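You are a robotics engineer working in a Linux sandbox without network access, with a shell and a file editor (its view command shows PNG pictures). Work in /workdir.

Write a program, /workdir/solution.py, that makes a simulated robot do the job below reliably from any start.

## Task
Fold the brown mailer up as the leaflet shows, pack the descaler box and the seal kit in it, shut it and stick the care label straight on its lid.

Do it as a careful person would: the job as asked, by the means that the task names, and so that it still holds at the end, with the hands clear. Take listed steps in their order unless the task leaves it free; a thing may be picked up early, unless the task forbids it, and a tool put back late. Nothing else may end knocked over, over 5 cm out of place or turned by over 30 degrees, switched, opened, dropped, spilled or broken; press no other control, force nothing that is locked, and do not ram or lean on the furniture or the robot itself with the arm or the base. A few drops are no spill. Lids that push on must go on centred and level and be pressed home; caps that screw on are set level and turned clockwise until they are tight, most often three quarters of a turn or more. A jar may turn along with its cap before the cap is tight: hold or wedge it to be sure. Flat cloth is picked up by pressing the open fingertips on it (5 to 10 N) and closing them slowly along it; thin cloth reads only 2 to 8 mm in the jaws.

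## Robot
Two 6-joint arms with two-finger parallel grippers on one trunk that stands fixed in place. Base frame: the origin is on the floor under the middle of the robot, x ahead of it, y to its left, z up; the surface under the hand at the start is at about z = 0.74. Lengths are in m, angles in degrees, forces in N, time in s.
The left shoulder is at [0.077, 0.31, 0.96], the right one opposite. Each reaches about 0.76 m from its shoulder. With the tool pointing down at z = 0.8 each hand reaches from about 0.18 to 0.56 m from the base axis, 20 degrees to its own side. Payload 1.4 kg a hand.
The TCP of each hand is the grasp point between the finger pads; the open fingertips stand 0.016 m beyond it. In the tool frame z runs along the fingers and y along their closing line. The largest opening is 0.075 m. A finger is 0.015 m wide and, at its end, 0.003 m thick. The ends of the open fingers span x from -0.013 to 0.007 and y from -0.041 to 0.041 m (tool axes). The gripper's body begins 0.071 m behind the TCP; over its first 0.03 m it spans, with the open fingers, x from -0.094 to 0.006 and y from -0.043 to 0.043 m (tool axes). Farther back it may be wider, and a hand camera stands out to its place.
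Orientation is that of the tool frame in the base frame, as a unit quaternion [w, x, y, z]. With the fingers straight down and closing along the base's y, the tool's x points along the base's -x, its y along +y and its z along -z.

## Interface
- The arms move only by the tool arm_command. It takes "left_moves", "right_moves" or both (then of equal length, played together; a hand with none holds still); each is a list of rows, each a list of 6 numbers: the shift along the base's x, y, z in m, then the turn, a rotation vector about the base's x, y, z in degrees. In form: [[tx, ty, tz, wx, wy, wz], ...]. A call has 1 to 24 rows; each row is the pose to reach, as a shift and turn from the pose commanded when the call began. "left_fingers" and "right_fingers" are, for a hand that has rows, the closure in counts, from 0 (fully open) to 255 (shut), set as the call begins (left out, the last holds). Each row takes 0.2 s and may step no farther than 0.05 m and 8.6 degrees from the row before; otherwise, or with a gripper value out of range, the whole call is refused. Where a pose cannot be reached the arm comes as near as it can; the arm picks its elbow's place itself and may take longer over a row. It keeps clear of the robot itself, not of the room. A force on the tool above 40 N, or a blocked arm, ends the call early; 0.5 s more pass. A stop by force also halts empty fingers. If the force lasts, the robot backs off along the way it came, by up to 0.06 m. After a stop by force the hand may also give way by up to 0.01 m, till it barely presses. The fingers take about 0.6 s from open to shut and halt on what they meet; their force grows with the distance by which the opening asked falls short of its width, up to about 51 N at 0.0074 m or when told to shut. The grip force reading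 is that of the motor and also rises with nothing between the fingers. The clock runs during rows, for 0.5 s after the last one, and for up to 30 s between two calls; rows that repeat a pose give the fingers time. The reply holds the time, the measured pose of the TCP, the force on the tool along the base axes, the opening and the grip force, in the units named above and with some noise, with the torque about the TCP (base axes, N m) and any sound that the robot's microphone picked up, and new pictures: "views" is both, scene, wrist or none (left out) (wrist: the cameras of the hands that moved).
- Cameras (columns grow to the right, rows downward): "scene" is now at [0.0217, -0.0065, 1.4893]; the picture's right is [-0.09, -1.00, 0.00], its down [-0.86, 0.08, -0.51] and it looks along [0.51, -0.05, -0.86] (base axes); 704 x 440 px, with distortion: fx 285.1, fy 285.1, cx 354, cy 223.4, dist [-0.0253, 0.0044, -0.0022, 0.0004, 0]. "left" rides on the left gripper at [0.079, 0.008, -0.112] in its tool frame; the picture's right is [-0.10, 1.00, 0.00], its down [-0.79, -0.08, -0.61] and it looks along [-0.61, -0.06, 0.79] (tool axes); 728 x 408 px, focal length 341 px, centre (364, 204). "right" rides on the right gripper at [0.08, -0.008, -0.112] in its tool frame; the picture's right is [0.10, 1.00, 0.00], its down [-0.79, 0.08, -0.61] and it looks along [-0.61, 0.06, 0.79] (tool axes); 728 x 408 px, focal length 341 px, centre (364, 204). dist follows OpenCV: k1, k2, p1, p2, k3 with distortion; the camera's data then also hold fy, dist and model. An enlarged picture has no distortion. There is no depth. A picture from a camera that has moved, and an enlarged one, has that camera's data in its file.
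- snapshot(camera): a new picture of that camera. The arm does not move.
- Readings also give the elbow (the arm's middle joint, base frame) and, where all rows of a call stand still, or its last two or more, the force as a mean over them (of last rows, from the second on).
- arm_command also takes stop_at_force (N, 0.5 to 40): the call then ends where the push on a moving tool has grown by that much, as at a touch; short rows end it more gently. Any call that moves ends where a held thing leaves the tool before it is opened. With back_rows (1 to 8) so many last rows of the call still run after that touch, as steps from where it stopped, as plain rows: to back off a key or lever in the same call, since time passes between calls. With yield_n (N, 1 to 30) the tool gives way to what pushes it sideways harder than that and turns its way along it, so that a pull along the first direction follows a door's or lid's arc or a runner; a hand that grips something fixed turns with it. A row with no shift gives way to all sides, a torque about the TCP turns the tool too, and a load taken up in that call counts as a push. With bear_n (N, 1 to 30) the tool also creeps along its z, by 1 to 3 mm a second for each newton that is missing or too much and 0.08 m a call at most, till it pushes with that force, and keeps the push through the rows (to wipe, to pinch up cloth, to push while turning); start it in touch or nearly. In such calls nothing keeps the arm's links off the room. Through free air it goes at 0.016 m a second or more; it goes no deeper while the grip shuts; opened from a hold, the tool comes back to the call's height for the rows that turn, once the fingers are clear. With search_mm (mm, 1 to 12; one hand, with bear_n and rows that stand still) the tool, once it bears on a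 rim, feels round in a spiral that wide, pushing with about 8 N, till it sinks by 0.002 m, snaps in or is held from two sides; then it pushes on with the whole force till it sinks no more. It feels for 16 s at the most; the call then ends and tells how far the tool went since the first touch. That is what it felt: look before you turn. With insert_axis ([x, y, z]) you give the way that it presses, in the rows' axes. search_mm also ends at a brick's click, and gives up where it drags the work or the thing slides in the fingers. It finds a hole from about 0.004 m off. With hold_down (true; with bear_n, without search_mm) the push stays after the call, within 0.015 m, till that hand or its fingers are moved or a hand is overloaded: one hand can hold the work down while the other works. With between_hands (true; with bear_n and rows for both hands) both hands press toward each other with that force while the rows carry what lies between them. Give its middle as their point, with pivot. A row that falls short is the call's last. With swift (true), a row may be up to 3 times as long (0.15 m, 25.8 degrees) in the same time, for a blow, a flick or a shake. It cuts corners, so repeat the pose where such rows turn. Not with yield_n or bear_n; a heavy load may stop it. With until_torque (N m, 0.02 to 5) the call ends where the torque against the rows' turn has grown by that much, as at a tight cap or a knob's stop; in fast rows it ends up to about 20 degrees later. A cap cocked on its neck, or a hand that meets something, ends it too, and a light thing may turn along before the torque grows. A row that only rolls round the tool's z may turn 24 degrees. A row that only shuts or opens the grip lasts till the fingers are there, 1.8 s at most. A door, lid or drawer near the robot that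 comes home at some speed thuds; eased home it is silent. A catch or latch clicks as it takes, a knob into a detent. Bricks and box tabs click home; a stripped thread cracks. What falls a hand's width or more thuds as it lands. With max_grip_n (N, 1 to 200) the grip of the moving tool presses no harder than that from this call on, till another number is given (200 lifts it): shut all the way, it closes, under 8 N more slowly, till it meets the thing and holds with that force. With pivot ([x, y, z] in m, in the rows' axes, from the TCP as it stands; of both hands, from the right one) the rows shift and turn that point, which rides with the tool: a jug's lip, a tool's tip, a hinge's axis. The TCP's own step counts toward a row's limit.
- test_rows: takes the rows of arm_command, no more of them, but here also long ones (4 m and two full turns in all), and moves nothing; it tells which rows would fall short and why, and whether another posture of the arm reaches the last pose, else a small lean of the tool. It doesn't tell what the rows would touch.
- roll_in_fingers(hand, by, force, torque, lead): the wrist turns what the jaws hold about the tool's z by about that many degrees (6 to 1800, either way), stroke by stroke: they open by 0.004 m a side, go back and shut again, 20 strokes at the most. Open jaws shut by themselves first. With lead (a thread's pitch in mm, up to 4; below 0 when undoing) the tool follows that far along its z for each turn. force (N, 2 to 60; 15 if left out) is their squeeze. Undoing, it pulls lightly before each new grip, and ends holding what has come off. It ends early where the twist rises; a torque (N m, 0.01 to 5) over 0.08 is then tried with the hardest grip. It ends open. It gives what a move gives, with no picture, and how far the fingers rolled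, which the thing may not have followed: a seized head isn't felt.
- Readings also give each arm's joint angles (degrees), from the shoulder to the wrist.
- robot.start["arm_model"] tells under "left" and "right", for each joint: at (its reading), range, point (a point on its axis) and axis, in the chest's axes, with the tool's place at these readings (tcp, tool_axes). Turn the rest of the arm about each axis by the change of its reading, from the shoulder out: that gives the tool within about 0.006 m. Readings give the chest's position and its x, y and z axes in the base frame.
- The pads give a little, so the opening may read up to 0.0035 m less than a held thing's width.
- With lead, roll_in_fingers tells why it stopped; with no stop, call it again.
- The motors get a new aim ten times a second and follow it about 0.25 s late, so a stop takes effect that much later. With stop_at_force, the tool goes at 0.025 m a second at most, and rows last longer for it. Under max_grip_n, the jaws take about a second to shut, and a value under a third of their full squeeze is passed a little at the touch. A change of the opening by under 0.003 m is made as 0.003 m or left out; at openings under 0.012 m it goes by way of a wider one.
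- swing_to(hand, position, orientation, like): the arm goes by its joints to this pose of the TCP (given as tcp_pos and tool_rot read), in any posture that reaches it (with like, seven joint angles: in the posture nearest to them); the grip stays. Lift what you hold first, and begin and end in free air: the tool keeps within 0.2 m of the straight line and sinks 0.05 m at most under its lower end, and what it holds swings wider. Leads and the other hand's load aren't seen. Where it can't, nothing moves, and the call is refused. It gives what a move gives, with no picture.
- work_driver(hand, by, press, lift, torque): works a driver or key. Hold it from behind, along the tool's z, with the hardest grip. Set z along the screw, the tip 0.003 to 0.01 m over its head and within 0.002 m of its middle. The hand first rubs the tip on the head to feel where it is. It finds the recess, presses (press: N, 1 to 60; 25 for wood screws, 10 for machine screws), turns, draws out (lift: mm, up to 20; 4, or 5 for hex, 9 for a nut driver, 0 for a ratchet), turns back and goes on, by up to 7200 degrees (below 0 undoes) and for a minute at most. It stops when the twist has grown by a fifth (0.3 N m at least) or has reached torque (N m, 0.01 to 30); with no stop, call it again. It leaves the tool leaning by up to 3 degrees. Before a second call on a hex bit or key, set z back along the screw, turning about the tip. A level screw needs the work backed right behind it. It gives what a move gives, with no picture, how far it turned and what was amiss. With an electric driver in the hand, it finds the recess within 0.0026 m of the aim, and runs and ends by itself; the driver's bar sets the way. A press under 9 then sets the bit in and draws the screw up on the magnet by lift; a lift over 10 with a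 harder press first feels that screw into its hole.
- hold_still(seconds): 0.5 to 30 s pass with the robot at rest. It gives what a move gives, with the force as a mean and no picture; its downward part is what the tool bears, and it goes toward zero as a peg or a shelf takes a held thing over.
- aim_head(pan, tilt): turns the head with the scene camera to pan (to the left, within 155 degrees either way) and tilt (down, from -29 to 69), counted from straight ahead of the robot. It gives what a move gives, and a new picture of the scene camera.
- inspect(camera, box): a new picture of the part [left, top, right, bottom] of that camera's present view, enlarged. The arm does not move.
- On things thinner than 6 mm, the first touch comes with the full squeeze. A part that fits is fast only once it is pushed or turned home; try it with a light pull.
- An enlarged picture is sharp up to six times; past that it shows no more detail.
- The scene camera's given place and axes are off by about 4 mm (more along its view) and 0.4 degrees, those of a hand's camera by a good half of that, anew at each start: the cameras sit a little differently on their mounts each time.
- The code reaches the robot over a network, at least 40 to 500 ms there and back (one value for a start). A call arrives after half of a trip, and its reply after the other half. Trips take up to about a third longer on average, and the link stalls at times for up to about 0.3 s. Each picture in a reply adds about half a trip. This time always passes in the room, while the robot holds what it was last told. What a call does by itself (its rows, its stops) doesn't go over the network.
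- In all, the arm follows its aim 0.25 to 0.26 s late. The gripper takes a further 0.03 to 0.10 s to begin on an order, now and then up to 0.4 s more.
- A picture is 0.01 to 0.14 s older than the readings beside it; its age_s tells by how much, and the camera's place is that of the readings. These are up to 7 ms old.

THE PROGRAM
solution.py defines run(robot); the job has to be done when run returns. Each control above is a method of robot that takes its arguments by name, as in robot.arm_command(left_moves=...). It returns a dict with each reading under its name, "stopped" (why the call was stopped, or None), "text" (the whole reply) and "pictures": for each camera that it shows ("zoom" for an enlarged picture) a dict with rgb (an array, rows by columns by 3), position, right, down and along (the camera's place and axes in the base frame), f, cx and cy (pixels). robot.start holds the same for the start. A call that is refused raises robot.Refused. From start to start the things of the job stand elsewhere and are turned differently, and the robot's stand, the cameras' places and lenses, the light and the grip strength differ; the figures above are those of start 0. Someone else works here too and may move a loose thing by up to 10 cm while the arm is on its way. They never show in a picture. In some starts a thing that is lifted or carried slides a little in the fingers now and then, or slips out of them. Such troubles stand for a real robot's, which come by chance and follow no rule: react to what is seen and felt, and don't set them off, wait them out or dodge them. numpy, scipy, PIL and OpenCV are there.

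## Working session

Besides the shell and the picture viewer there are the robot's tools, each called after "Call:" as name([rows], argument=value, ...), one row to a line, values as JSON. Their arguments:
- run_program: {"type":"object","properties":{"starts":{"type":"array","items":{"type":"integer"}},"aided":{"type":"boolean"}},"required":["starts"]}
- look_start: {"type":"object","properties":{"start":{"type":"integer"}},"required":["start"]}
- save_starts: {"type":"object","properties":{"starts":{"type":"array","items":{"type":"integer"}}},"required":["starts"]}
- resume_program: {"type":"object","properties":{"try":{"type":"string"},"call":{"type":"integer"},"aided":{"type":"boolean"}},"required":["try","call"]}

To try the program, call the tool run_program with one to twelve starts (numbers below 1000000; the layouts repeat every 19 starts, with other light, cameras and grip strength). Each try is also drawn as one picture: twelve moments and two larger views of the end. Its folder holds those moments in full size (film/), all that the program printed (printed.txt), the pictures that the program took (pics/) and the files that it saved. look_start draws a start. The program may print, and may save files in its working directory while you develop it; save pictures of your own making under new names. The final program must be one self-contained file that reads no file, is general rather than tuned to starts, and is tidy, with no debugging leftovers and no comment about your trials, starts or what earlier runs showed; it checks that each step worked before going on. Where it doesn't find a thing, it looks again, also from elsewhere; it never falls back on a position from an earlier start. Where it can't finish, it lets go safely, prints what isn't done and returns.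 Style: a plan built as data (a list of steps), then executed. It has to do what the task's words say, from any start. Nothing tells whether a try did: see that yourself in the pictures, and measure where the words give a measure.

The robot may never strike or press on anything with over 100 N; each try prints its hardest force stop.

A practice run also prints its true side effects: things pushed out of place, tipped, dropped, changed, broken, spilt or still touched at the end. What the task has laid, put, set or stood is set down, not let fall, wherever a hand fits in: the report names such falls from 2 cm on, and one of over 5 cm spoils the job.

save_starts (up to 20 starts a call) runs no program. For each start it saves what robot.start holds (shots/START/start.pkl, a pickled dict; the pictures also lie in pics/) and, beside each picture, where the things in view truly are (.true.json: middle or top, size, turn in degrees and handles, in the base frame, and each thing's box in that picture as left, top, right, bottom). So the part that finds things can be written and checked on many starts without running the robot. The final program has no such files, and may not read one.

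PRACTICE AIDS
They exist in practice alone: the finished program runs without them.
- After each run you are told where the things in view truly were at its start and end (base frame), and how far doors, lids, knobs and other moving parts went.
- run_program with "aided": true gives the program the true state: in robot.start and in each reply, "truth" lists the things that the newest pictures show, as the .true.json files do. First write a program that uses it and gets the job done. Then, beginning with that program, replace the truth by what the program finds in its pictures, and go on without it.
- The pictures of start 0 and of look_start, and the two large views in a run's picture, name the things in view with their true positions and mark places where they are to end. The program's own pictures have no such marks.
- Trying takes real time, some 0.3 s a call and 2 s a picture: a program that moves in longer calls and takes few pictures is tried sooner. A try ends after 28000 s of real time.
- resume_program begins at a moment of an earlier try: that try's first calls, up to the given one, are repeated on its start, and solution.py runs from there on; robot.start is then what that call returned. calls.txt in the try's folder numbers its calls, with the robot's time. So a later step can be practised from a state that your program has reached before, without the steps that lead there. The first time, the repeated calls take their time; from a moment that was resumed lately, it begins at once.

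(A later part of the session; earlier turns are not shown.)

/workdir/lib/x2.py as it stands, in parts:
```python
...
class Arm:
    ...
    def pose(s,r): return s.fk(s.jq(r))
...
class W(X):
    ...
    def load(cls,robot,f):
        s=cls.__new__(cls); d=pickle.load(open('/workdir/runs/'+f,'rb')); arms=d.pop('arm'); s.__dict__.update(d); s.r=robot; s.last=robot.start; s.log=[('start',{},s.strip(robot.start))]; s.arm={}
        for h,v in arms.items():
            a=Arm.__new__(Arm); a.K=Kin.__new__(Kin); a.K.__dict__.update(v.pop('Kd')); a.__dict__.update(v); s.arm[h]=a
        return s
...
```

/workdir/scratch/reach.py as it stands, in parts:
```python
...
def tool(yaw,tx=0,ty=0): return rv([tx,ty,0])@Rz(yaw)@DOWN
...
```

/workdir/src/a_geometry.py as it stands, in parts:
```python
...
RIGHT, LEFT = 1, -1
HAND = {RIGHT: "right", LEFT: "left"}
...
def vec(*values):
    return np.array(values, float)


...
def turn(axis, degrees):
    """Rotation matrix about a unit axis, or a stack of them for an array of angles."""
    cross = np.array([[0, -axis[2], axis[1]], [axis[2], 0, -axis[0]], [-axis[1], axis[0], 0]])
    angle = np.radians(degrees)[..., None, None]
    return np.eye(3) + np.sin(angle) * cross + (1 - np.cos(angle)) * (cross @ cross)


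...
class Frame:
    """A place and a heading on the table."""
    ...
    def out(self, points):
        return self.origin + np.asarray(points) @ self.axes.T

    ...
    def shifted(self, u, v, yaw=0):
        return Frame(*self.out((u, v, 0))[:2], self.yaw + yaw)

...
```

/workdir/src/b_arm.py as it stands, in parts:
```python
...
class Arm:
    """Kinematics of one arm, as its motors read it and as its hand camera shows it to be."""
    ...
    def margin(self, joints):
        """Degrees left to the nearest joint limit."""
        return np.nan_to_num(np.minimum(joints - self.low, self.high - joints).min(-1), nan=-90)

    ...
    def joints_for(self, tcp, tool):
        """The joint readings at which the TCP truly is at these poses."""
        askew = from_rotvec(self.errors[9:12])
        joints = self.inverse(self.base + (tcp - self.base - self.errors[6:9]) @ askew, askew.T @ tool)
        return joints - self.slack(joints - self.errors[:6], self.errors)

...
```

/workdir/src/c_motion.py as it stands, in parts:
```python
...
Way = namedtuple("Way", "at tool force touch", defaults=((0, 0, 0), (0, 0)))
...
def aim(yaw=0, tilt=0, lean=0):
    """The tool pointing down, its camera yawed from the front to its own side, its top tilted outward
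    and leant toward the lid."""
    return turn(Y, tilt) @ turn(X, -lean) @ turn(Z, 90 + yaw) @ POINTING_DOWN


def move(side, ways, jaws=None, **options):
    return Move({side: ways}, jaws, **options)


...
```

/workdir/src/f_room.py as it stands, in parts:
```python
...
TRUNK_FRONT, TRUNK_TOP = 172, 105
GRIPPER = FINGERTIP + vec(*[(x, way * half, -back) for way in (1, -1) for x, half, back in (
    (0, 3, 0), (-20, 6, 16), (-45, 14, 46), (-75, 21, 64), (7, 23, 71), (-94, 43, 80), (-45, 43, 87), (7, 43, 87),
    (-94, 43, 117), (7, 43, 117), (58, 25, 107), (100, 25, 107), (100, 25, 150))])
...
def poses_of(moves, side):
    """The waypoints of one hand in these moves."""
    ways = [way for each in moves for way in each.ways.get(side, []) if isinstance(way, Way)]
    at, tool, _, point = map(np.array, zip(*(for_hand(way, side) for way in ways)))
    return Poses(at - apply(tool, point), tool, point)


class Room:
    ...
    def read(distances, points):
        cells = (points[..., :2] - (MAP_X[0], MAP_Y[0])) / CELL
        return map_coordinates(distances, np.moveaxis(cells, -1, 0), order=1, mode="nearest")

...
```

```bash
cd /workdir && ls . lib exp tools scratch | head -200; cat lib/x6*.py lib/x7*.py; cat exp/e39.py exp/e40.py exp/n1.py
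```

```text
.:
__pycache__
b.sh
exp
last.sh
lib
mk.sh
pics
runs
scratch
shots
solution.py
src
start0
tools

exp:
e1.py
e10.py
e11.py
e12.py
e13.py
e14.py
e15.py
e16.py
e17.py
e18.py
e19.py
e2.py
e20.py
e21.py
e22.py
e23.py
e24.py
e25.py
e26.py
e27.py
e28.py
e29.py
e3.py
e30.py
e31.py
e32.py
e33.py
e34.py
e35.py
e36.py
e37.py
e38.py
e39.py
e4.py
e40.py
e5.py
e6.py
e7.py
e8.py
e9.py
n1.py

lib:
x0.py
x1.py
x2.py
x3.py
x4.py
x5.py
x6.py
x7.py

scratch:
a.png
b.png
calib.pkl
col.py
ear.py
ear2.py
f_0_left.png
f_0_right.png
f_10_left.png
f_10_right.png
f_11_left.png
f_11_right.png
f_12_left.png
f_12_right.png
f_13_left.png
f_13_right.png
f_14_left.png
f_14_right.png
f_15_left.png
f_15_right.png
f_16_left.png
f_16_right.png
f_17_left.png
f_17_right.png
f_18_left.png
f_18_right.png
f_1_left.png
f_1_right.png
f_2_left.png
f_2_right.png
f_3_left.png
f_3_right.png
f_4_left.png
f_4_right.png
f_5_left.png
f_5_right.png
f_6_left.png
f_6_right.png
f_7_left.png
f_7_right.png
f_8_left.png
f_8_right.png
f_9_left.png
f_9_right.png
gd.pkl
gs.pkl
lab_ik.py
lay.py
m.png
m0.png
m1.png
p1.py
reach.py
t.py
t_arm.py
t_look.py
t_port.py
t_vis.py
top.py
x4_old.py

tools:
L.py
calib_fit.py
calib_study.py
chk.py
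fresh.py
geo.py
gfit.py
gfit2.py
gfit3.py
lg.py
ll.py
montage.py
ta.py
tl.py
util.py
vl.py
vr.py
def press(P,n,o,f=0,F=0):
    R=o if np.ndim(o)==2 else ori(*o); n=A(n,float); return Way(A(P)-n*((BLADE@R.T@n).max()+.75),o,f*n+F)
def tophold(sg,N=10): return [Touch('top'+SD[sg],'out'+SD[sg],'in'+SD[sg])]+hold(sg,79,-12,(0,30,-20),N,60.5)
def pack(x,name,u):
    t=x.truth[name]; c=x.toB(A(t['centre']))*[-1,1,1]; d=x.Rm.T@A([c_(t['yaw']),s_(t['yaw']),0])*[-1,1,1]; yaw=(np.degrees(np.arctan2(d[0],-d[1]))+45)%180-45
    o=Rz(yaw)@ori(0,0,-33); P=lambda z:Way([c[0],c[1],z],o); Q=lambda z,v=2,F=0:Way((u,v,z),(0,0,-33),(0,0,-F))
    return [one(-1,[P(110),P(40)],66),one(-1,[P(16)],step=8),one(-1,[P(16)],0,hold=5,max_grip_n=15,tag='grip'),one(-1,[P(30),P(100),Way((170,-30,100),(0,0,-33)),Q(100,-25),Q(80)],tag='over'),one(-1,[Q(14),Q(9.5),Q(9,2,1)],step=8,tag='down'),
        one(-1,[Q(9.5)],55,hold=2),one(-1,[Q(30),Q(100,-15)],tag='left',max_grip_n=200),one(-1,[Way((170,-30,110),(0,10,-25))])]
def wingway(a,f=.4,d=40,s=50):
    T=A([(0,90,45,0),(60,90,47,-8),(120,90,45,-16),(175,90,40,-25)],float); o=[np.interp(a,T[:,0],T[:,i]) for i in(1,2,3)]
    lid=np.interp(a,[0,20,90,150,175],[0,8,0,-8,-12])*(f>0); L=Rx(lid)
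    return press(A([72.8,46,58.5])+L@(Rz(-a)@[d,0,s]),L@Rz(-a)@[0,-1,0],o,f)
def foldwing(sg,top=172):
    S=SD[sg]
    return [one(sg,[Way((170,-10,120),(90,35,0)),Way((165,72,115),(90,45,0))],0),Touch('wing'+S),one(sg,[wingway(a) for a in np.r_[-35,np.arange(-10,top,13),top]],hold=12,tag='wing max'),
        one(sg,[wingway(a,0) for a in(150,130,110,95)]+[Way((100,0,110),(90,45,-10))],tag='wing rest'),State(**{'wing'+S:95}),Touch(),one(sg,[Way((170,-15,120),(90,30,0)),home()])]
def lidpt(lam,phi,r,u):
    L=Rx(lam); T=Rx(lam+phi); return A([u,46,58.5])+L@[0,0,90.2]+T@[0,0,r],T
def foldtuck(sg,top=90,t=25):
    def W(lam,phi,r=33):
        P,T=lidpt(lam,phi,r,20); return Way(P,T@ori(90,t))
    K=[(-15*k,top*k) for k in np.linspace(0,1,9)]
    return [one(sg,[Way((170,-10,200),(60,22,0)),Way((90,40,235),(90,t,0)),W(0,0,75)],44),Touch('tuck'),one(sg,[W(0,0)]),one(sg,[W(0,0)],0,hold=3),one(sg,[W(*k) for k in K],hold=8,tag='tuck max'),
        one(sg,[W(-5,45)]),one(sg,[W(-5,45)],30,hold=2),State(tuck=40),one(sg,[W(-5,45,75)],tag='tuck rest')]
def shutway(lam,phi,r=38,f=.6,ft=0,u=20):
    P,T=lidpt(lam,phi,r,u); return press(P,T@[0,-1,0],(90,40,np.interp(lam+phi,[50,110,167],[8,-8,-35])),f,ft*T@A([0,0,1.]))
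def shut(sg):
    K=[(0,20),(2,40),(5,60),(8,80),(10,95),(14,108),(22,114),(32,116),(42,116),(50,116),(56,115),(60,113),(63,111)]
    P,T=lidpt(0,20,38,20)
    return [one(sg,[Way(P+[0,-20,50],(90,40,8))],0),one(sg,[shutway(*k) for k in K[:6]],tag='t108'),one(sg,[shutway(*k,ft=.3) for k in K[6:9]],tag='l42'),one(sg,[shutway(*k,ft=.3) for k in K[9:]],step=6,tag='l63')]
def capway(lam,phi,w=44,r=38,u=25,t=25,f=.6):
    P,T=lidpt(lam,phi,r,u); P=P+T@[0,1,0]; n=Rx(lam)@[0,1,0]
    ls=np.linspace(-35,5,81); gap=(P+w*np.c_[0*ls,c_(ls),-s_(ls)]-[u,46,58.5])@n-1; lean=ls[np.abs(gap).argmin()] if lam>25 else 3
    return Way(P,Rx(-lean)@ori(90,t),T@[0,-f,0]-n*.5*(lam>25),(6,w/2))
def lidtip(lam,s,lean,w,f,u=25,t=25): return Way(A([u,46,58.5])+Rx(lam)@[0,1,s],Rx(-lean)@ori(90,t),Rx(lam)@[0,-f,0],(6,-w/2))
def shut(sg):
    K=[(0,20),(2,40),(5,60),(8,80),(10,95),(14,106),(22,110),(32,113),(42,114),(50,115),(56,115),(60,114),(63,112)]
    e=capway(*K[-1]); R=e.o; tip=e.p+R@[0,44,0]*np.sign((R@[0,1,0])[1]); s=np.linalg.norm((tip-[0,46,58.5])[1:]); print('s',s,tip)
    return [one(sg,[capway(0,20)._replace(p=capway(0,20).p+[0,-10,40],F=(0,0,0))],44),one(sg,[capway(*k) for k in K[:6]],tag='t106'),one(sg,[capway(*k) for k in K[6:9]],tag='l42'),one(sg,[capway(*k) for k in K[9:11]],step=6,tag='l56'),one(sg,[capway(*k) for k in K[11:]],step=6,tag='l63'),
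        one(sg,[lidtip(63,s,-5,44,.7)],tag='rot'),one(sg,[lidtip(64,s,-5,75,.7)],75,hold=2,tag='wide'),one(sg,[lidtip(a,s,-3,75,1.5) for a in(70,76,82,88,90)]+[lidtip(90,s,-3,75,4)],step=6,hold=3,tag='l90'),one(sg,[lidtip(90,s,-3,75,0),lidtip(70,s,-3,75,0),110],step=5,tag='off')]
def seal(sg,N=8): return [one(sg,[Way((20,-38,100),(90,25,0)),Way((20,-38,66),(90,25,0))],0),one(sg,[Way((20,-38,62),(90,25,0),(0,0,-N))],step=3,hold=8,tag='seal'),one(sg,[62,110],step=8,hold=10,tag='off')]
def shut(sg,w=42,r=35):
    K=[(0,20),(2,40),(5,60),(8,80),(10,95),(14,106),(22,110),(32,111),(42,112),(50,112),(56,112),(60,112),(64,112)]; cw=lambda k:capway(*k,w=w,r=r)
    e=cw(K[-1]); R=e.o; tip=e.p-R@[0,w,0]; s=np.linalg.norm((tip-[0,46,58.5])[1:]); print('s',s,tip)
    return [one(sg,[cw((0,20))._replace(p=cw((0,20)).p+[0,-10,40],F=(0,0,0))],w),one(sg,[cw(k) for k in K[:6]],tag='t106'),one(sg,[cw(k) for k in K[6:9]],tag='l42'),one(sg,[cw(k) for k in K[9:11]],step=6,tag='l56'),one(sg,[cw(k) for k in K[11:]],step=6,tag='l63'),
        one(sg,[lidtip(a,s,l,w,1.5) for a,l in((66,-20),(70,-10),(75,-2))],step=6,tag='rot'),one(sg,[lidtip(a,s,2,w,2) for a in(82,88,90)]+[lidtip(90,s,3,w,5)],step=6,hold=3,tag='l90'),one(sg,[lidtip(90,s,3,w,0),lidtip(70,s,3,w,0),110],step=5,tag='off')]
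def carry(du,dv,turn,N=4):
    W={}; o=ori(0,26,-18)
    for sg in(1,-1):
        at=lambda k,u,z,F=0:Way(A([sg*du,dv,0])*k+Rz(sg*turn*k)@[u,0,z],Rz(sg*turn*k*.5)@o,Rz(sg*turn*k)@[-F,0,0])
        W[sg]=[[at(0,115,90),at(0,95,28)],[at(0,83,28),at(0,83,28,N)],[at(k,83,28,N) for k in np.linspace(0,1,9)],[at(1,86,28),at(1,100,30),at(1,120,95)]]
    return [Move({sg:W[sg][i] for sg in W},{1:0,-1:0},step=(25,5,15,15)[i],tag='carry%d'%i) for i in range(4)]
def travel(x,sg,w):
    a=x.arm[HAND[sg]]; p,R,F,pt=world(x,sg,w); q0=a.q.copy(); K=a.K
    for seed in(q0,K.q0,A([30,35,140,-40,80,80.]),A([-30,45,110,20,40,20.])):
        q1,e=a.ik(p-R@pt,R,seed)
        if e<1e-3: break
    n=int(np.abs(q1-q0).max()/4)+2; Q=[q0+(q1-q0)*k/n for k in range(1,n+1)]; print('travel',q0.round(),q1.round(),e,'minz',min(K.fk(q)[0][2] for q in Q))
    z0=min(K.fk(q0)[0][2],K.fk(q1)[0][2]); P=[K.fk(q) for q in Q]; P=[(A([p_[0],p_[1],max(p_[2],z0)]),R_) for p_,R_ in P]; print('ikerr',max(K.ik(*pp,q)[1] for pp,q in zip(P,Q)))
    x.go(**{HAND[sg]:P}); a.q=q1; a.goal=(p-R@pt,R)
STATE='060_start14/free_275.pkl'
def lab(x,tag):
    t=[t for t in x.last.get('truth') or [] if t['name']=='care label']
    print('   ',tag,[(x.toB(A(k['centre'])).round(0),k['yaw'],k['tilt'],k['foot_top_z']) for k in t],x.last['right_grip_width'])
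def main(x):
    _play(x,carry(0,30,35)); _play(x,[Move({1:[Way((200,-20,150),(0,20,0))],-1:[Way((220,20,130),(0,20,0))]})])
    x.call('aim_head',pan=-15,tilt=62); retruth(x); bo,bR=x.o,x.Rm; print(bo,x.truth['brown mailer']['yaw'])
    x.o=A([0.389,-0.513,.7408]); x.Rm=Rz(-55); t=33; o=(-90,0,t-90)
    travel(x,1,Way((0,-45,130),o))
    _play(x,[one(1,[Way((0,-38,82),o)],22),one(1,[Way((0,-10,78),o)],step=6),one(1,[Way((0,-10,80),o)],0,hold=4),one(1,[Way((0,-12,90),o),Way((0,-14,100),o),Way((0,-25,140),o)],step=5,views='wrist')]); lab(x,'held')
    x.o,x.Rm=bo,bR
    cam=x.call('aim_head',pan=-15,tilt=62)['pictures']['scene']
    def z(tag,c=(0,-10,60),m=80):
        x.call('inspect',camera='scene',box=boxof(cam,[x.B(c[0]+a,c[1]+b,c[2]) for a in(-m,m) for b in(-m*.7,m*.7)])); x.last['truth']=x.log[-1][2]['truth']; lab(x,tag)
    travel(x,1,Way((10,-10,130),o)); z('over'); x.dump('over')
    _play(x,[one(1,[Way((10,-6,78),o)],step=5,views='wrist',tag='touch')]); z('touch')
    _play(x,[one(1,[Way((10,-11,62),o)],step=3,hold=3,views='wrist',tag='low')]); z('low'); x.dump('low')
    _play(x,[one(1,[Way((10,-9,68),o)],12,hold=2,views='wrist',tag='open')]); z('open')
    _play(x,[one(1,[Way((10,-35,68),o)],step=3,views='wrist',tag='back')]); z('back')
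    _play(x,[one(1,[Way((10,-45,100),o)],step=6,views='wrist',tag='up')]); z('up')
    _play(x,[one(1,[Way((10,-45,130),o)])]); x.dump('up')
    def dab(u,v,N=4): return [Way((u,v,66),(0,15,-15)),Way((u,v,60.5),(0,15,-15),(0,0,-N)),Way((u,v,60.5),(0,15,-15),(0,0,-N)),Way((u,v,66),(0,15,-15))]
    travel(x,1,Way((120,0,130),(0,15,-15))); z('free')
    _play(x,[one(1,[Way((10,5,90),(0,15,-15))],0)]+[one(1,dab(10+u,v),step=12) for u,v in((0,8),(0,-15),(28,-14),(28,14),(-28,14),(-28,-14))]+[one(1,[Way((120,0,130),(0,15,-15))])]); z('dabbed')
STATE='066_start14/over_290.pkl'
def lab(x,tag):
    t=[t for t in x.last.get('truth') or [] if t['name']=='care label']
    print('   ',tag,[(x.toB(A(k['centre'])).round(0),k['yaw'],k['tilt'],k['foot_top_z']) for k in t],x.last['right_grip_width'])
def main(x):
    t=33; o=(-90,0,t-90); x.o=A([.415,-.101,.7408]); x.Rm=Rz(-58)
    cam=x.call('aim_head',pan=-15,tilt=62)['pictures']['scene']
    def z(tag,c=(0,-10,60),m=80):
        x.call('inspect',camera='scene',box=boxof(cam,[x.B(c[0]+a,c[1]+b,c[2]) for a in(-m,m) for b in(-m*.7,m*.7)])); x.last['truth']=x.log[-1][2]['truth']; lab(x,tag)
    travel(x,1,Way((10,-10,130),o)); z('over'); x.dump('over')
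    _play(x,[one(1,[Way((10,-6,78),o)],step=5,views='wrist',tag='touch')]); z('touch')
    _play(x,[one(1,[Way((10,-11,62),o)],step=3,hold=3,views='wrist',tag='low')]); z('low'); x.dump('low')
    _play(x,[one(1,[Way((10,-9,68),o)],12,hold=2,views='wrist',tag='open')]); z('open')
    _play(x,[one(1,[Way((10,-35,68),o)],step=3,views='wrist',tag='back')]); z('back')
    _play(x,[one(1,[Way((10,-45,100),o)],step=6,views='wrist',tag='up')]); z('up')
    _play(x,[one(1,[Way((10,-45,130),o)])]); x.dump('up')
    def dab(u,v,N=4): return [Way((u,v,66),(0,15,-15)),Way((u,v,60.5),(0,15,-15),(0,0,-N)),Way((u,v,60.5),(0,15,-15),(0,0,-N)),Way((u,v,66),(0,15,-15))]
    travel(x,1,Way((120,0,130),(0,15,-15))); z('free')
    _play(x,[one(1,[Way((10,5,90),(0,15,-15))],0)]+[one(1,dab(10+u,v),step=12) for u,v in((0,8),(0,-15),(28,-14),(28,14),(-28,14),(-28,-14))]+[one(1,[Way((120,0,130),(0,15,-15))])]); z('dabbed')
def ang(job,tag=''):
    t=T(job.rig); print(' #',DEV['calls'],tag,' '.join(f'{SHORT(n)}={v:.0f}' for n,v in true_angles(t).items() if re.search(KEYS,n)),'w',round(job.rig.opening(-1),1),round(job.rig.opening(1),1),job.rig.reply['left_grasp_force'])
KEYS='left (outer|wall|inner)|back wall'
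def experiment(job):
    job.hold(RIGHT,IN_TRAY); job.rig.play(roll_side_wall(LEFT),job.frame); ang(job,'pinch')
    for g in (10,15,22):
        for m in drag_side_wall(LEFT,g): job.rig.play([m],job.frame); ang(job,g)
        if job.rig.clicks: break
    job.rig.play(leave_side_wall(LEFT),job.frame); ang(job,'left')
```

```bash
cd /workdir && cat tools/L.py tools/lg.py tools/vl.py tools/vr.py; cat scratch/t_vis.py; ls shots | head -50; cat shots/0/pics/*scene*.true.json | head -c 3500
```

```text
import pickle,sys,glob,os
src=''.join(open(f).read() for f in sorted(glob.glob('/workdir/src/[a-y]_*.py'))); exec(src)
np.set_printoptions(precision=1,suppress=True,linewidth=200)
sys.path.insert(0,'/workdir/tools'); from montage import montage
def rundir(r):
    n,_,s=str(r).partition("."); return sorted(glob.glob(f"/workdir/runs/{int(n):03d}_start"+(s or "*")))[0]
def dev(r): return pickle.load(open(rundir(r)+'/dev.pkl','rb'))
def vw(l): return View(cv2.imdecode(l['view'][0],1),*l['view'][1:])
def draw(v,faces,col=(0,0,255),im=None):
    im=v.rgb[...,::-1].copy() if im is None else im
    for f in faces: cv2.polylines(im,[np.int32((v.project(f)-.5)*8)],True,col,1,cv2.LINE_AA,3)
    return im
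def tang(t): return {n:t['brown mailer '+n]['now'] for n in PANELS if 'now' in t.get('brown mailer '+n,{})}
# lg.py run[.start] from to : per-call log with the true angles that changed
exec(open('/workdir/tools/L.py').read())
D=dev(sys.argv[1]); a,b=int(sys.argv[2]),int(sys.argv[3]); said={}; SHORT=lambda n:''.join(w[0] for w in n.split()) if ' ' in n else n
looks=D['looks']; prev=None
for n,step,name,k,r,meas,goal in D['log']:
    t={x['name']:x for x in r.get('truth') or []}; ta=tang(t); ch={q:v for q,v in ta.items() if abs(v-said.get(q,0))>1.9}; said.update(ch)
    f=[Frame(*l['out'][0]) for l in looks if l['call']<=n]; m=t.get('brown mailer')
    if a<=n<=b and name=='arm_command':
        f=f[-1] if f else AHEAD; o=f'#{n}'
        for s in HAND:
            if prev is None or np.abs(goal[s][0]-prev[s][0]).max()>.01 or f'{HAND[s]}_fingers' in k:
                p=meas[s][0]+meas[s][1]@FINGERTIP; g=goal[s][0]+goal[s][1]@FINGERTIP
                o+=f" {HAND[s][0]}{f.into(p).round().astype(int)}e{((p-g)@f.axes).round().astype(int)}w{r[HAND[s]+'_grip_width']*1000:.0f}"
        o+=' '+' '.join(f'{SHORT(q)}={v:.0f}' for q,v in ch.items())
        if m:
            key=(*m['centre'],m['yaw'],m['tilt'])
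            if key!=said.get('m'): o+=f" @{np.array(m['centre'])*1000-(0,0,741)} {m['yaw']} t{m['tilt']}"; said['m']=key
        print(re.sub(' +',' ',o))
    prev=goal
# vl.py run call [call...]  (negative = from the end); raw with r suffix
exec(open('/workdir/tools/L.py').read())
D=dev(sys.argv[1]); ims=[]; names=[]
for a in sys.argv[2:]:
    raw=a.endswith('r'); k=int(a.rstrip('r')); l=D['looks'][k] if k<0 else [l for l in D['looks'] if l['call']==k][0]; v=vw(l)
    ims.append(draw(v,[] if raw else mailer_faces(Frame(*l['out'][0]),l['out'][1]))); names.append(l['call'])
montage(ims,2,'/workdir/scratch/m.png',1.0,names)
# vr.py run [run...]: rooms
exec(open('/workdir/tools/L.py').read())
ims=[]
for r in sys.argv[1:]:
    r,_,k=r.partition(':'); l=dev(r)['rooms'][int(k or -1)]; v=vw(l); f=Frame(*l['frame']); g=[find_goods(v,l['table'],p,8)[0] for p in(1,-1)]; lab=find_label(v,l['table'])[0]
    R=Room(v,l['table'],mailer_faces(f,{}),[x for x in g if x],lab)
    u=v.project(grid(MAP_X,MAP_Y,[0])).astype(np.float32).reshape(len(MAP_X),len(MAP_Y),2)-.5; im=cv2.remap(v.rgb,u[...,0],u[...,1],cv2.INTER_LINEAR)[...,::-1].copy()
    for D,c in((R.to_things,(0,255,255)),(R.to_tall_things,(0,0,255)),(-R.to_edge,(255,0,0))): im[(D<0)&(D>-5)]=c
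    ims.append(im[::-1,::-1].copy())
montage(ims,3,'/workdir/scratch/m.png',1.5,[rundir(r.partition(':')[0])[14:] for r in sys.argv[1:]])
import pickle,json,glob,time
for f in('a_geometry','d_vision'): exec(open(f'/workdir/src/{f}.py').read())
np.set_printoptions(precision=1,suppress=True,linewidth=200)
for s in range(19):
    st=pickle.load(open(f'/workdir/shots/{s}/start.pkl','rb')); v=View.of(st['pictures']['scene'])
    T={t['name']:t for f in glob.glob(f'/workdir/shots/{s}/pics/*.true.json') for t in json.load(open(f))['things']}
    def err(f,n,per=360):
        if f is None: return 'none'
        if n not in T: return f'?{f.pose}'
        return vec(*(f.origin[:2]-np.array(T[n]['centre'][:2])*1000),wrap(f.yaw-T[n]['yaw'],per))
    t0=time.time(); tb=table_hue(v); b=find_blank(v,tb); t1=time.time()
    fit=fit_rim(lit_warmth(v),.06,lambda p:(v,mailer_faces(Frame(*p),{})),b.pose,vec(20,20,10),(6,3,2)); t2=time.time()
    r=find_goods(v,tb,1,8); g=find_goods(v,tb,-1,8); l=find_label(v,tb)
    print(s,err(b,'brown mailer'),err(Frame(*fit.values),'brown mailer'),f'{fit.share:.2f}','red',err(r[0],'seal kit',180),f'{r[1]:.2f}','grn',err(g[0],'descaler box',180),f'{g[1]:.2f}','lab',err(l[0],'care label'),f'{l[1]:.2f}',vec(t1-t0,t2-t1,time.time()-t2))
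0
1
10
11
12
13
14
15
16
17
18
2
3
4
5
6
7
8
9
{"time_s": 0.0, "things": [{"name": "brown mailer", "centre": [0.326, -0.061, 0.741], "size": [0.161, 0.092, 0.002], "yaw": -56.0, "tilt": 0, "foot_top_z": [0.74, 0.742], "box": [329, 238, 394, 295]}, {"name": "descaler box", "centre": [0.409, 0.203, 0.757], "size": [0.078, 0.048, 0.018], "yaw": -75.0, "tilt": 0, "foot_top_z": [0.748, 0.766], "box": [252, 232, 283, 256]}, {"name": "brown mailer inside", "top": [0.329, -0.058, 0.742], "size": [0.122, 0.066], "yaw": -56.0}, {"name": "seal kit", "centre": [0.489, 0.228, 0.757], "size": [0.078, 0.048, 0.018], "yaw": -70.0, "tilt": 0, "foot_top_z": [0.748, 0.766], "box": [245, 209, 276, 233]}, {"name": "care label", "centre": [0.295, -0.404, 0.815], "size": [0.08, 0.046, 0.0], "yaw": -91.0, "tilt": 0, "foot_top_z": [0.815, 0.816], "box": [476, 244, 512, 263]}, {"name": "brown mailer front wall", "centre": [0.264, -0.102, 0.741], "moves": "turns", "axis": [-0.56, 0.83, 0.0], "pivot": [0.288, -0.086, 0.741], "now": 0.0, "shut_open": [90.0, 0.0], "box": [350, 260, 407, 311]}, {"name": "brown mailer right front ear", "centre": [0.32, -0.183, 0.741], "handles": [[0.331, -0.193, 0.741]], "moves": "turns", "axis": [-0.83, -0.56, 0.0], "pivot": [0.307, -0.168, 0.741], "now": -0.0, "shut_open": [90.0, 0.0], "box": [394, 253, 414, 275]}, {"name": "brown mailer right outer wall", "centre": [0.387, -0.152, 0.741], "moves": "turns", "axis": [-0.83, -0.56, 0.0], "pivot": [0.371, -0.128, 0.741], "now": -0.0, "shut_open": [90.0, 0.0], "box": [373, 227, 408, 260]}, {"name": "brown mailer right wall top", "centre": [0.405, -0.178, 0.741], "moves": "turns", "axis": [-0.83, -0.56, 0.0], "pivot": [0.403, -0.176, 0.741], "now": -0.0, "shut_open": [90.0, 0.0], "box": [387, 227, 409, 247]}, {"name": "brown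 mailer right inner wall", "centre": [0.422, -0.203, 0.741], "handles": [[0.434, -0.22, 0.741]], "moves": "turns", "axis": [-0.83, -0.56, 0.0], "pivot": [0.406, -0.18, 0.741], "now": -0.0, "shut_open": [90.0, 0.0], "box": [388, 217, 421, 246]}, {"name": "brown mailer right back ear", "centre": [0.441, -0.101, 0.741], "handles": [[0.446, -0.115, 0.741]], "moves": "turns", "axis": [-0.83, -0.56, 0.0], "pivot": [0.432, -0.083, 0.741], "now": 0.0, "shut_open": [90.0, 0.0], "box": [360, 222, 381, 237]}, {"name": "brown mailer back wall", "centre": [0.388, -0.019, 0.741], "moves": "turns", "axis": [0.56, -0.83, 0.0], "pivot": [0.364, -0.035, 0.741], "now": -0.0, "shut_open": [90.0, 0.0], "box": [317, 225, 372, 270]}, {"name": "brown mailer left front ear", "centre": [0.21, -0.02, 0.741], "handles": [[0.205, -0.006, 0.741]], "moves": "turns", "axis": [0.83, 0.56, 0.0], "pivot": [0.219, -0.038, 0.741], "now": -0.0, "shut_open": [90.0, 0.0], "box": [339, 296, 364, 316]}, {"name": "brown mailer left outer wall", "centre": [0.264, 0.03, 0.741], "moves": "turns", "axis": [0.83, 0.56, 0.0], "pivot": [0.281, 0.006, 0.741], "now": -0.0, "shut_open": [90.0, 0.0], "box": [311, 270, 350, 309]}, {"name": "brown mailer left back ear", "centre": [0.331, 0.062, 0.741], "handles": [[0.32, 0.071, 0.741]], "moves": "turns", "axis": [0.83, 0.56, 0.0], "pivot": [0.344, 0.047, 0.741], "now": 0.0, "shut_open": [90.0, 0.0], "box": [309, 255, 329, 277]}, {"name": "brown mailer left wall top", "centre": [0.247, 0.056, 0.741], "moves": "turns", "axis": [0.83, 0.56, 0.0], "pivot": [0.248, 0.054, 0.741], "now": -0.0, "shut_open": [90.0, 0.0], "box": [311, 284, 331, 309]}]}
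```

View /workdir/start0/pics/000_scene.png

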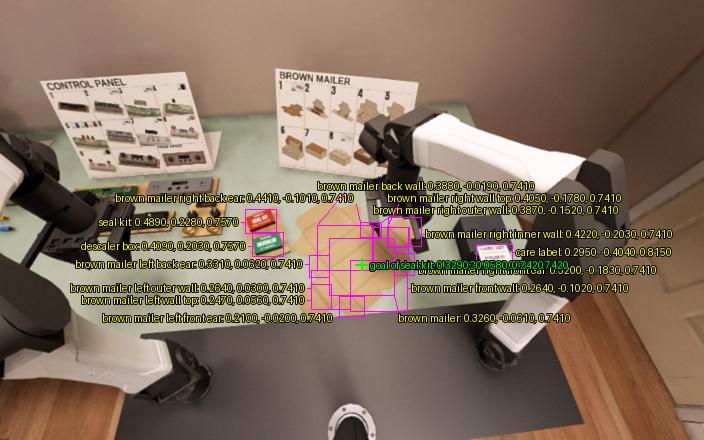

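```bash
cd /workdir; ls runs | tail -12; ls runs/069_start14; ls pics | head; cat scratch/lab_ik.py; nproc
```

```text
063_start14
064_start14
065_start14
066_start14
067_start14
068_start14
069_start14
070_start0
070_start3
070_start5
070_start9
071_start0
calls.txt
dev.pkl
end_324.pkl
film
film.png
pics
printed.txt
s10_170.pkl
s11_180.pkl
s12_189.pkl
s13_200.pkl
s14_210.pkl
s15_217.pkl
s16_230.pkl
s17_237.pkl
s18_242.pkl
s19_261.pkl
s20_280.pkl
s21_289.pkl
s22_304.pkl
s23_314.pkl
s24_324.pkl
solution.py
import sys,glob,json,pickle
src=''.join(open(f'/workdir/lib/x{i}.py').read() for i in range(7)); exec(src)
st=pickle.load(open('/workdir/shots/0/start.pkl','rb')); K=Kin(st['arm_model']['right'],A(st['chest position']))
t0,R0,P0,W0=K.fk(A([0,0,90,0,90,0.]),True); W5=A([P0[4][0],P0[5][1],P0[5][2]])
def aik(p,R):
    M=R@R0.T; w=p-M@(t0-W5)-P0[0]; q1=np.degrees(np.arctan2(w[1],w[0])); M=Rz(-q1)@M
    ph=np.arcsin(-M[1,0]); th=np.arctan2(-M[2,0],M[0,0]); q6=np.arctan2(-M[1,2],M[1,1]); d=W5[0]-P0[3][0]
    r=np.hypot(w[0],w[1])-(P0[1][0]-P0[0][0])-d*np.cos(th); z=w[2]+P0[0][2]-P0[1][2]+d*np.sin(th)
    L1=P0[2][2]-P0[1][2]; e=P0[3]-P0[2]; L2=np.hypot(e[0],e[2]); D=np.hypot(r,z); c=(D*D-L1*L1-L2*L2)/(2*L1*L2)
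    if abs(c)>1: return None
    b=np.arccos(c); q2=np.arctan2(r,z)-np.arctan2(L2*np.sin(b),L1+L2*c); q3=b-np.arctan2(e[0],e[2])
    return A([q1,*np.degrees([q2,q3,th-q2-q3,ph,q6])])+[0,0,90,0,90,0]
def margin(p,R):
    p=p-R@TIP; q=aik(p,R)
    if q is None: return -99
    xs=min((p+R@A([a,b,c]))[0] for a in(-.094,.006) for b in(-.043,.043) for c in(-.071,-.1))
    return min((q-K.lim[:,0]).min(),(K.lim[:,1]-q).min())
def lab(az,t,roll): return Rx(-t)@Rz(az)@np.c_[[roll,0,0],[0,0,-roll],[0,1,0]]
if __name__=='__main__':
  print(aik(K.tcp,K.R0),K.q0)
  L=[[t for t in json.load(open(glob.glob(f'/workdir/shots/{s}/pics/*scene.true.json')[0]))['things'] if t['name']=='care label'][0] for s in range(19)]
  ch=lambda m:'X' if m<0 else str(min(9,int(m/3)))
  for roll in(1,-1):
   for t in(40,45,55):
    for az in(-60,-45,-30,-15,0,15,30,45,60):
        R=lab(az,t,roll); g=A([0,-11,3])*1e-3; out=''
        for l in L:
            M=Rz(l['yaw']); out+=ch(min(margin(A(l['centre'])+M@(g+d),M@R) for d in([0,0,0],[0,-.025,0],[0,-.01,.03])))
        print(roll,t,f'{az:3d}',out,' | ',' '.join(''.join(ch(min(margin(A([x0,y,.8])+Rz(-90)@(g+d),Rz(-90)@R) for d in([0,0,0],[0,-.025,0],[0,-.01,.03]))) for y in(-.1,-.05,0,.05,.1)) for x0 in(.37,.39,.43)))
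2
```

```bash
cd /workdir && cat > scratch/t_reach2.py <<'E'
exec(open('/workdir/tools/L.py').read())
import json
st=pickle.load(open('/workdir/shots/0/start.pkl','rb')); arms={s:Arm(s,st) for s in HAND}
TT=[{t['name']:t for f in glob.glob(f'/workdir/shots/{s}/pics/*.true.json') for t in json.load(open(f))['things']} for s in range(19)]
fr=lambda t:Frame(*np.array(t['centre'][:2])*1000,t['yaw'])
def marg(side,ways,frame):
    p=poses_of([move(side,ways)],side); tcp,tool=frame.out(p.tcp),frame.axes@p.tool
    body=tcp[:,None]+GRIPPER@tool.transpose(0,2,1)
    return arms[side].margin(arms[side].joints_for(tcp,tool)).min(), np.maximum(body[...,0]-TRUNK_FRONT,body[...,2]-TRUNK_TOP).min(), body[...,2].min()
if __name__=='__main__':
  for s,T in enumerate(TT):
    o=f'{s:2d} '
    for n in('descaler box','seal kit'):
        if n not in T: o+=' none'; continue
        g=fr(T[n]); o+=f' | {g.pose.round()}'
        for w in(90,-90):
            o+=' '+str(vec(*marg(LEFT,[Way((0,0,z),aim(0,0,-33)) for z in(16,100)],g.shifted(0,0,w))[:2]).round())
    print(o, fr(T['care label']).pose if 'care label' in T else None)
E
python3 scratch/t_reach2.py
```

```text
 0  | [409. 203. -75.] [-15. 186.] [ 53. 170.] | [489. 228. -70.] [-13. 265.] [ 48. 237.] [ 295. -404.  -91.]
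 1  | [562. 267.  16.] [-90. 344.] [ 65. 224.] | [535. 347.  21.] [-90. 315.] [ 69. 199.] [ 431. -333.  -98.]
 2  | [ 275.  246. -111.] [17. 20.] [ 2. 50.] | [ 355.  220. -106.] [ 15. 113.] [ 13. 132.] [ 321. -427.  -99.]
 3  | [ 484.  392. -164.] [ 56. 146.] [-90. 266.] | [ 510.  312. -159.] [ 63. 174.] [-90. 290.] [ 539. -341.  -83.]
 4  | [403. 204. -22.] [-57. 182.] [36. 68.] | [431. 283. -17.] [-52. 213.] [41. 93.] [ 494. -383. -126.]
 5  | [374. 290.  -8.] [-58. 161.] [26. 35.] | [382. 373.  -3.] [-51. 173.] [31. 43.] [ 474. -271. -115.]
 6  | [ 398.  265. -105.] [ 26. 159.] [  6. 175.] | [ 480.  248. -100.] [ 21. 254.] [ 15. 260.] [ 523. -354. -107.]
 7  | [499. 327.  82.] [  5. 280.] [ 31. 275.] | [415. 335.  88.] [  8. 199.] [ 25. 198.] [ 389. -364.  -62.]
 8  | [488. 298. -79.] [  5. 267.] [ 32. 260.] | [570. 318. -74.] [-90. 347.] [ 19. 328.] [ 465. -409.  -83.]
 9  | [483. 251.  53.] [-14. 255.] [ 50. 191.] | [414. 298.  58.] [-16. 187.] [ 50. 133.] [ 521. -323.  -98.]
10  | [ 353.  281. -157.] [24. 19.] [-43. 132.] | [ 389.  205. -152.] [41. 59.] [-29. 166.] [ 416. -363.  -79.]
11  | [337. 342. -89.] [ 22. 121.] [  5. 121.] | [421. 347. -84.] [ 18. 203.] [ 15. 199.] [ 308. -315.  -71.]
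12  | [ 576.  266. -173.] [ 65. 237.] [-90. 364.] | [ 589.  183. -168.] [ 55. 250.] [-90. 374.] [ 466. -467.  -83.]
13  | [488. 153.  42.] [-13. 261.] [ 46. 176.] | [429. 213.  47.] [-14. 202.] [ 53. 126.] [ 475. -423.  -80.]
14  | [ 352.  183. -109.] [ 12. 102.] [ 18. 128.] | [ 433.  159. -104.] [ 10. 197.] [ 25. 211.] [ 389. -513.  -55.]
15  | [429. 181. -11.] [-57. 214.] [44. 90.] | [441. 264.  -6.] [-62. 229.] [ 43. 102.] [ 463. -465.  -91.]
16  | [416. 214.  -5.] [-56. 205.] [39. 77.] | [419. 298.   0.] [-62. 212.] [37. 81.] [ 503. -453.  -81.]
17  | [ 391.  391. -149.] [34. 64.] [-51. 167.] | [ 438.  321. -144.] [ 47. 117.] [-38. 212.] [ 471. -325.  -95.]
18  | [336. 233.  49.] [-14. 108.] [35. 37.] | [270. 285.  54.] [-21.  42.] [ 17. -18.] [ 313. -463.  -55.]
```

```bash
cd /workdir && cat > scratch/t_reach3.py <<'E'
exec(open('/workdir/scratch/t_reach2.py').read().split("if __name__")[0])
def ltool(roll,az,t): return turn(X,-t)@turn(Z,az)@np.c_[[roll,0,0],[0,0,-roll],[0,1,0]]
ch=lambda m:'X' if m<0 else str(min(9,int(m/3)))
def sc(m): return min(m[0],m[1]/3)
for roll in(1,-1):
  for t in(25,33,40):
    for az in(-30,-15,0,15,30):
        R=ltool(roll,az,t); o=''
        for T in TT: o+=ch(sc(marg(RIGHT,[Way(p,R) for p in((0,-45,130),(0,-38,82),(0,-10,78),(0,-25,140))],fr(T['care label']))))
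        lay=[Way(p,R) for p in((10,-10,130),(10,-11,62),(10,-40,68))]
        print(f'{roll:2d} {t} {az:3d}',o,'|',' '.join(''.join(ch(sc(marg(RIGHT,lay,Frame(x,y,yaw)))) for y in(-150,-100,-50,0,50)) for x,yaw in((385,-90),(420,-90),(385,-75),(420,-75),(385,-60),(420,-60),(420,-45))))
print(np.abs(ltool(-1,0,33)-aim(-90,0,-57)).max())
E
python3 scratch/t_reach3.py
```

```text
 1 25 -30 X5X7669X09XXXXX128X | 1111X 3333X 11111 55555 34444 28888 XX488
 1 25 -15 X3X5989X09XX21X145X | 11111 44444 33333 57777 X2444 X2688 XX157
 1 25   0 XXX6997X36XX12X422X | 22222 66666 X3333 X4777 XX133 XX267 00136
 1 25  15 XXX5665X04XXXXX0X1X | X3333 X4777 XX122 XX256 XXX13 XX136 X2456
 1 25  30 XXX1104XX5XXXXXXX3X | XXX22 XX146 XXX02 XXX14 10X02 14234 XX146
 1 33 -30 X6X9889X591X55X659X | 4444X 4444X 44444 66666 55555 69999 26888
 1 33 -15 X4X8999X49XX34X547X | 33333 55555 44444 68888 14444 36888 24688
 1 33   0 X2X7999X390X01X314X | 33333 77777 13333 36777 X2333 24677 24588
 1 33  15 X0X4878XX7XXXXXXX3X | 13333 36777 X2333 14666 01333 23577 X1468
 1 33  30 X1X0647XX8XXXXXXX4X | X1222 13666 X1333 23577 02344 04688 XX036
 1 40 -30 X8X9999X692X45X759X | 5554X 6664X 66666 77777 55555 79999 47888
 1 40 -15 X6X8999X591X23X538X | 55555 66666 55555 89999 24444 47888 35888
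 1 40   0 X3X6999X292XX0X306X | 44444 88888 34444 57888 13333 35777 14788
 1 40  15 X2X4989XX9XXXXXXX5X | 24444 47888 13333 35777 12444 45788 X1468
 1 40  30 X3X0759XX8XXXXXXX6X | 02333 24777 12333 34677 04555 04799 XXX35
-1 25 -30 X1X4XX2XX5XX212143X | XXXXX XXXXX 0XXXX 3XXXX X031X X1531 XX035
-1 25 -15 XXX6XX6145XX761581X | XXXXX XXXXX X10XX X320X XX011 XX255 10135
-1 25   0 XXX93151844X991991X | X0XXX X2XXX XX011 XX242 XXX00 10134 55555
-1 25  15 X1X92052863X89X994X | XXX0X XX120 XXX01 XX024 11011 55345 77777
-1 25  30 X5X90X73693066X668X | XXXX1 XXXX2 1XXX1 41013 33333 66666 67899
-1 33 -30 X2X9XX1044XX653585X | XXXXX XXXXX XXXXX 2XXXX 0220X 24420 23566
-1 33 -15 X0X9XX52671X982793X | XXXXX XXXXX 02XXX 231XX X1111 23554 44555
-1 33   0 X109207497509949940 | 0XXXX 20XXX X1210 23431 12222 44555 66666
-1 33  15 X3X94384995099X9961 | X10XX 1320X 11333 34554 33333 55555 88888
-1 33  30 X6X96395896188X889X | XX010 21321 44444 55555 44444 77777 89999
-1 40 -30 X3X9XX01531X763694X | XXXXX XXXXX XXXXX 1XXXX 132XX 36420 34666
-1 40 -15 X2X9XX43773X9938950 | XXXXX XXXXX 11XXX 330XX 12222 35654 56666
-1 40   0 X2091X7599609959962 | 1XXXX 30XXX 0231X 34420 33444 56666 77777
-1 40  15 X409439599719909983 | 010XX 231XX 22442 55653 55555 66666 99999
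-1 40  30 X8196596998199X999X | 1220X 44310 55554 66665 66666 88888 99999
0.0
```

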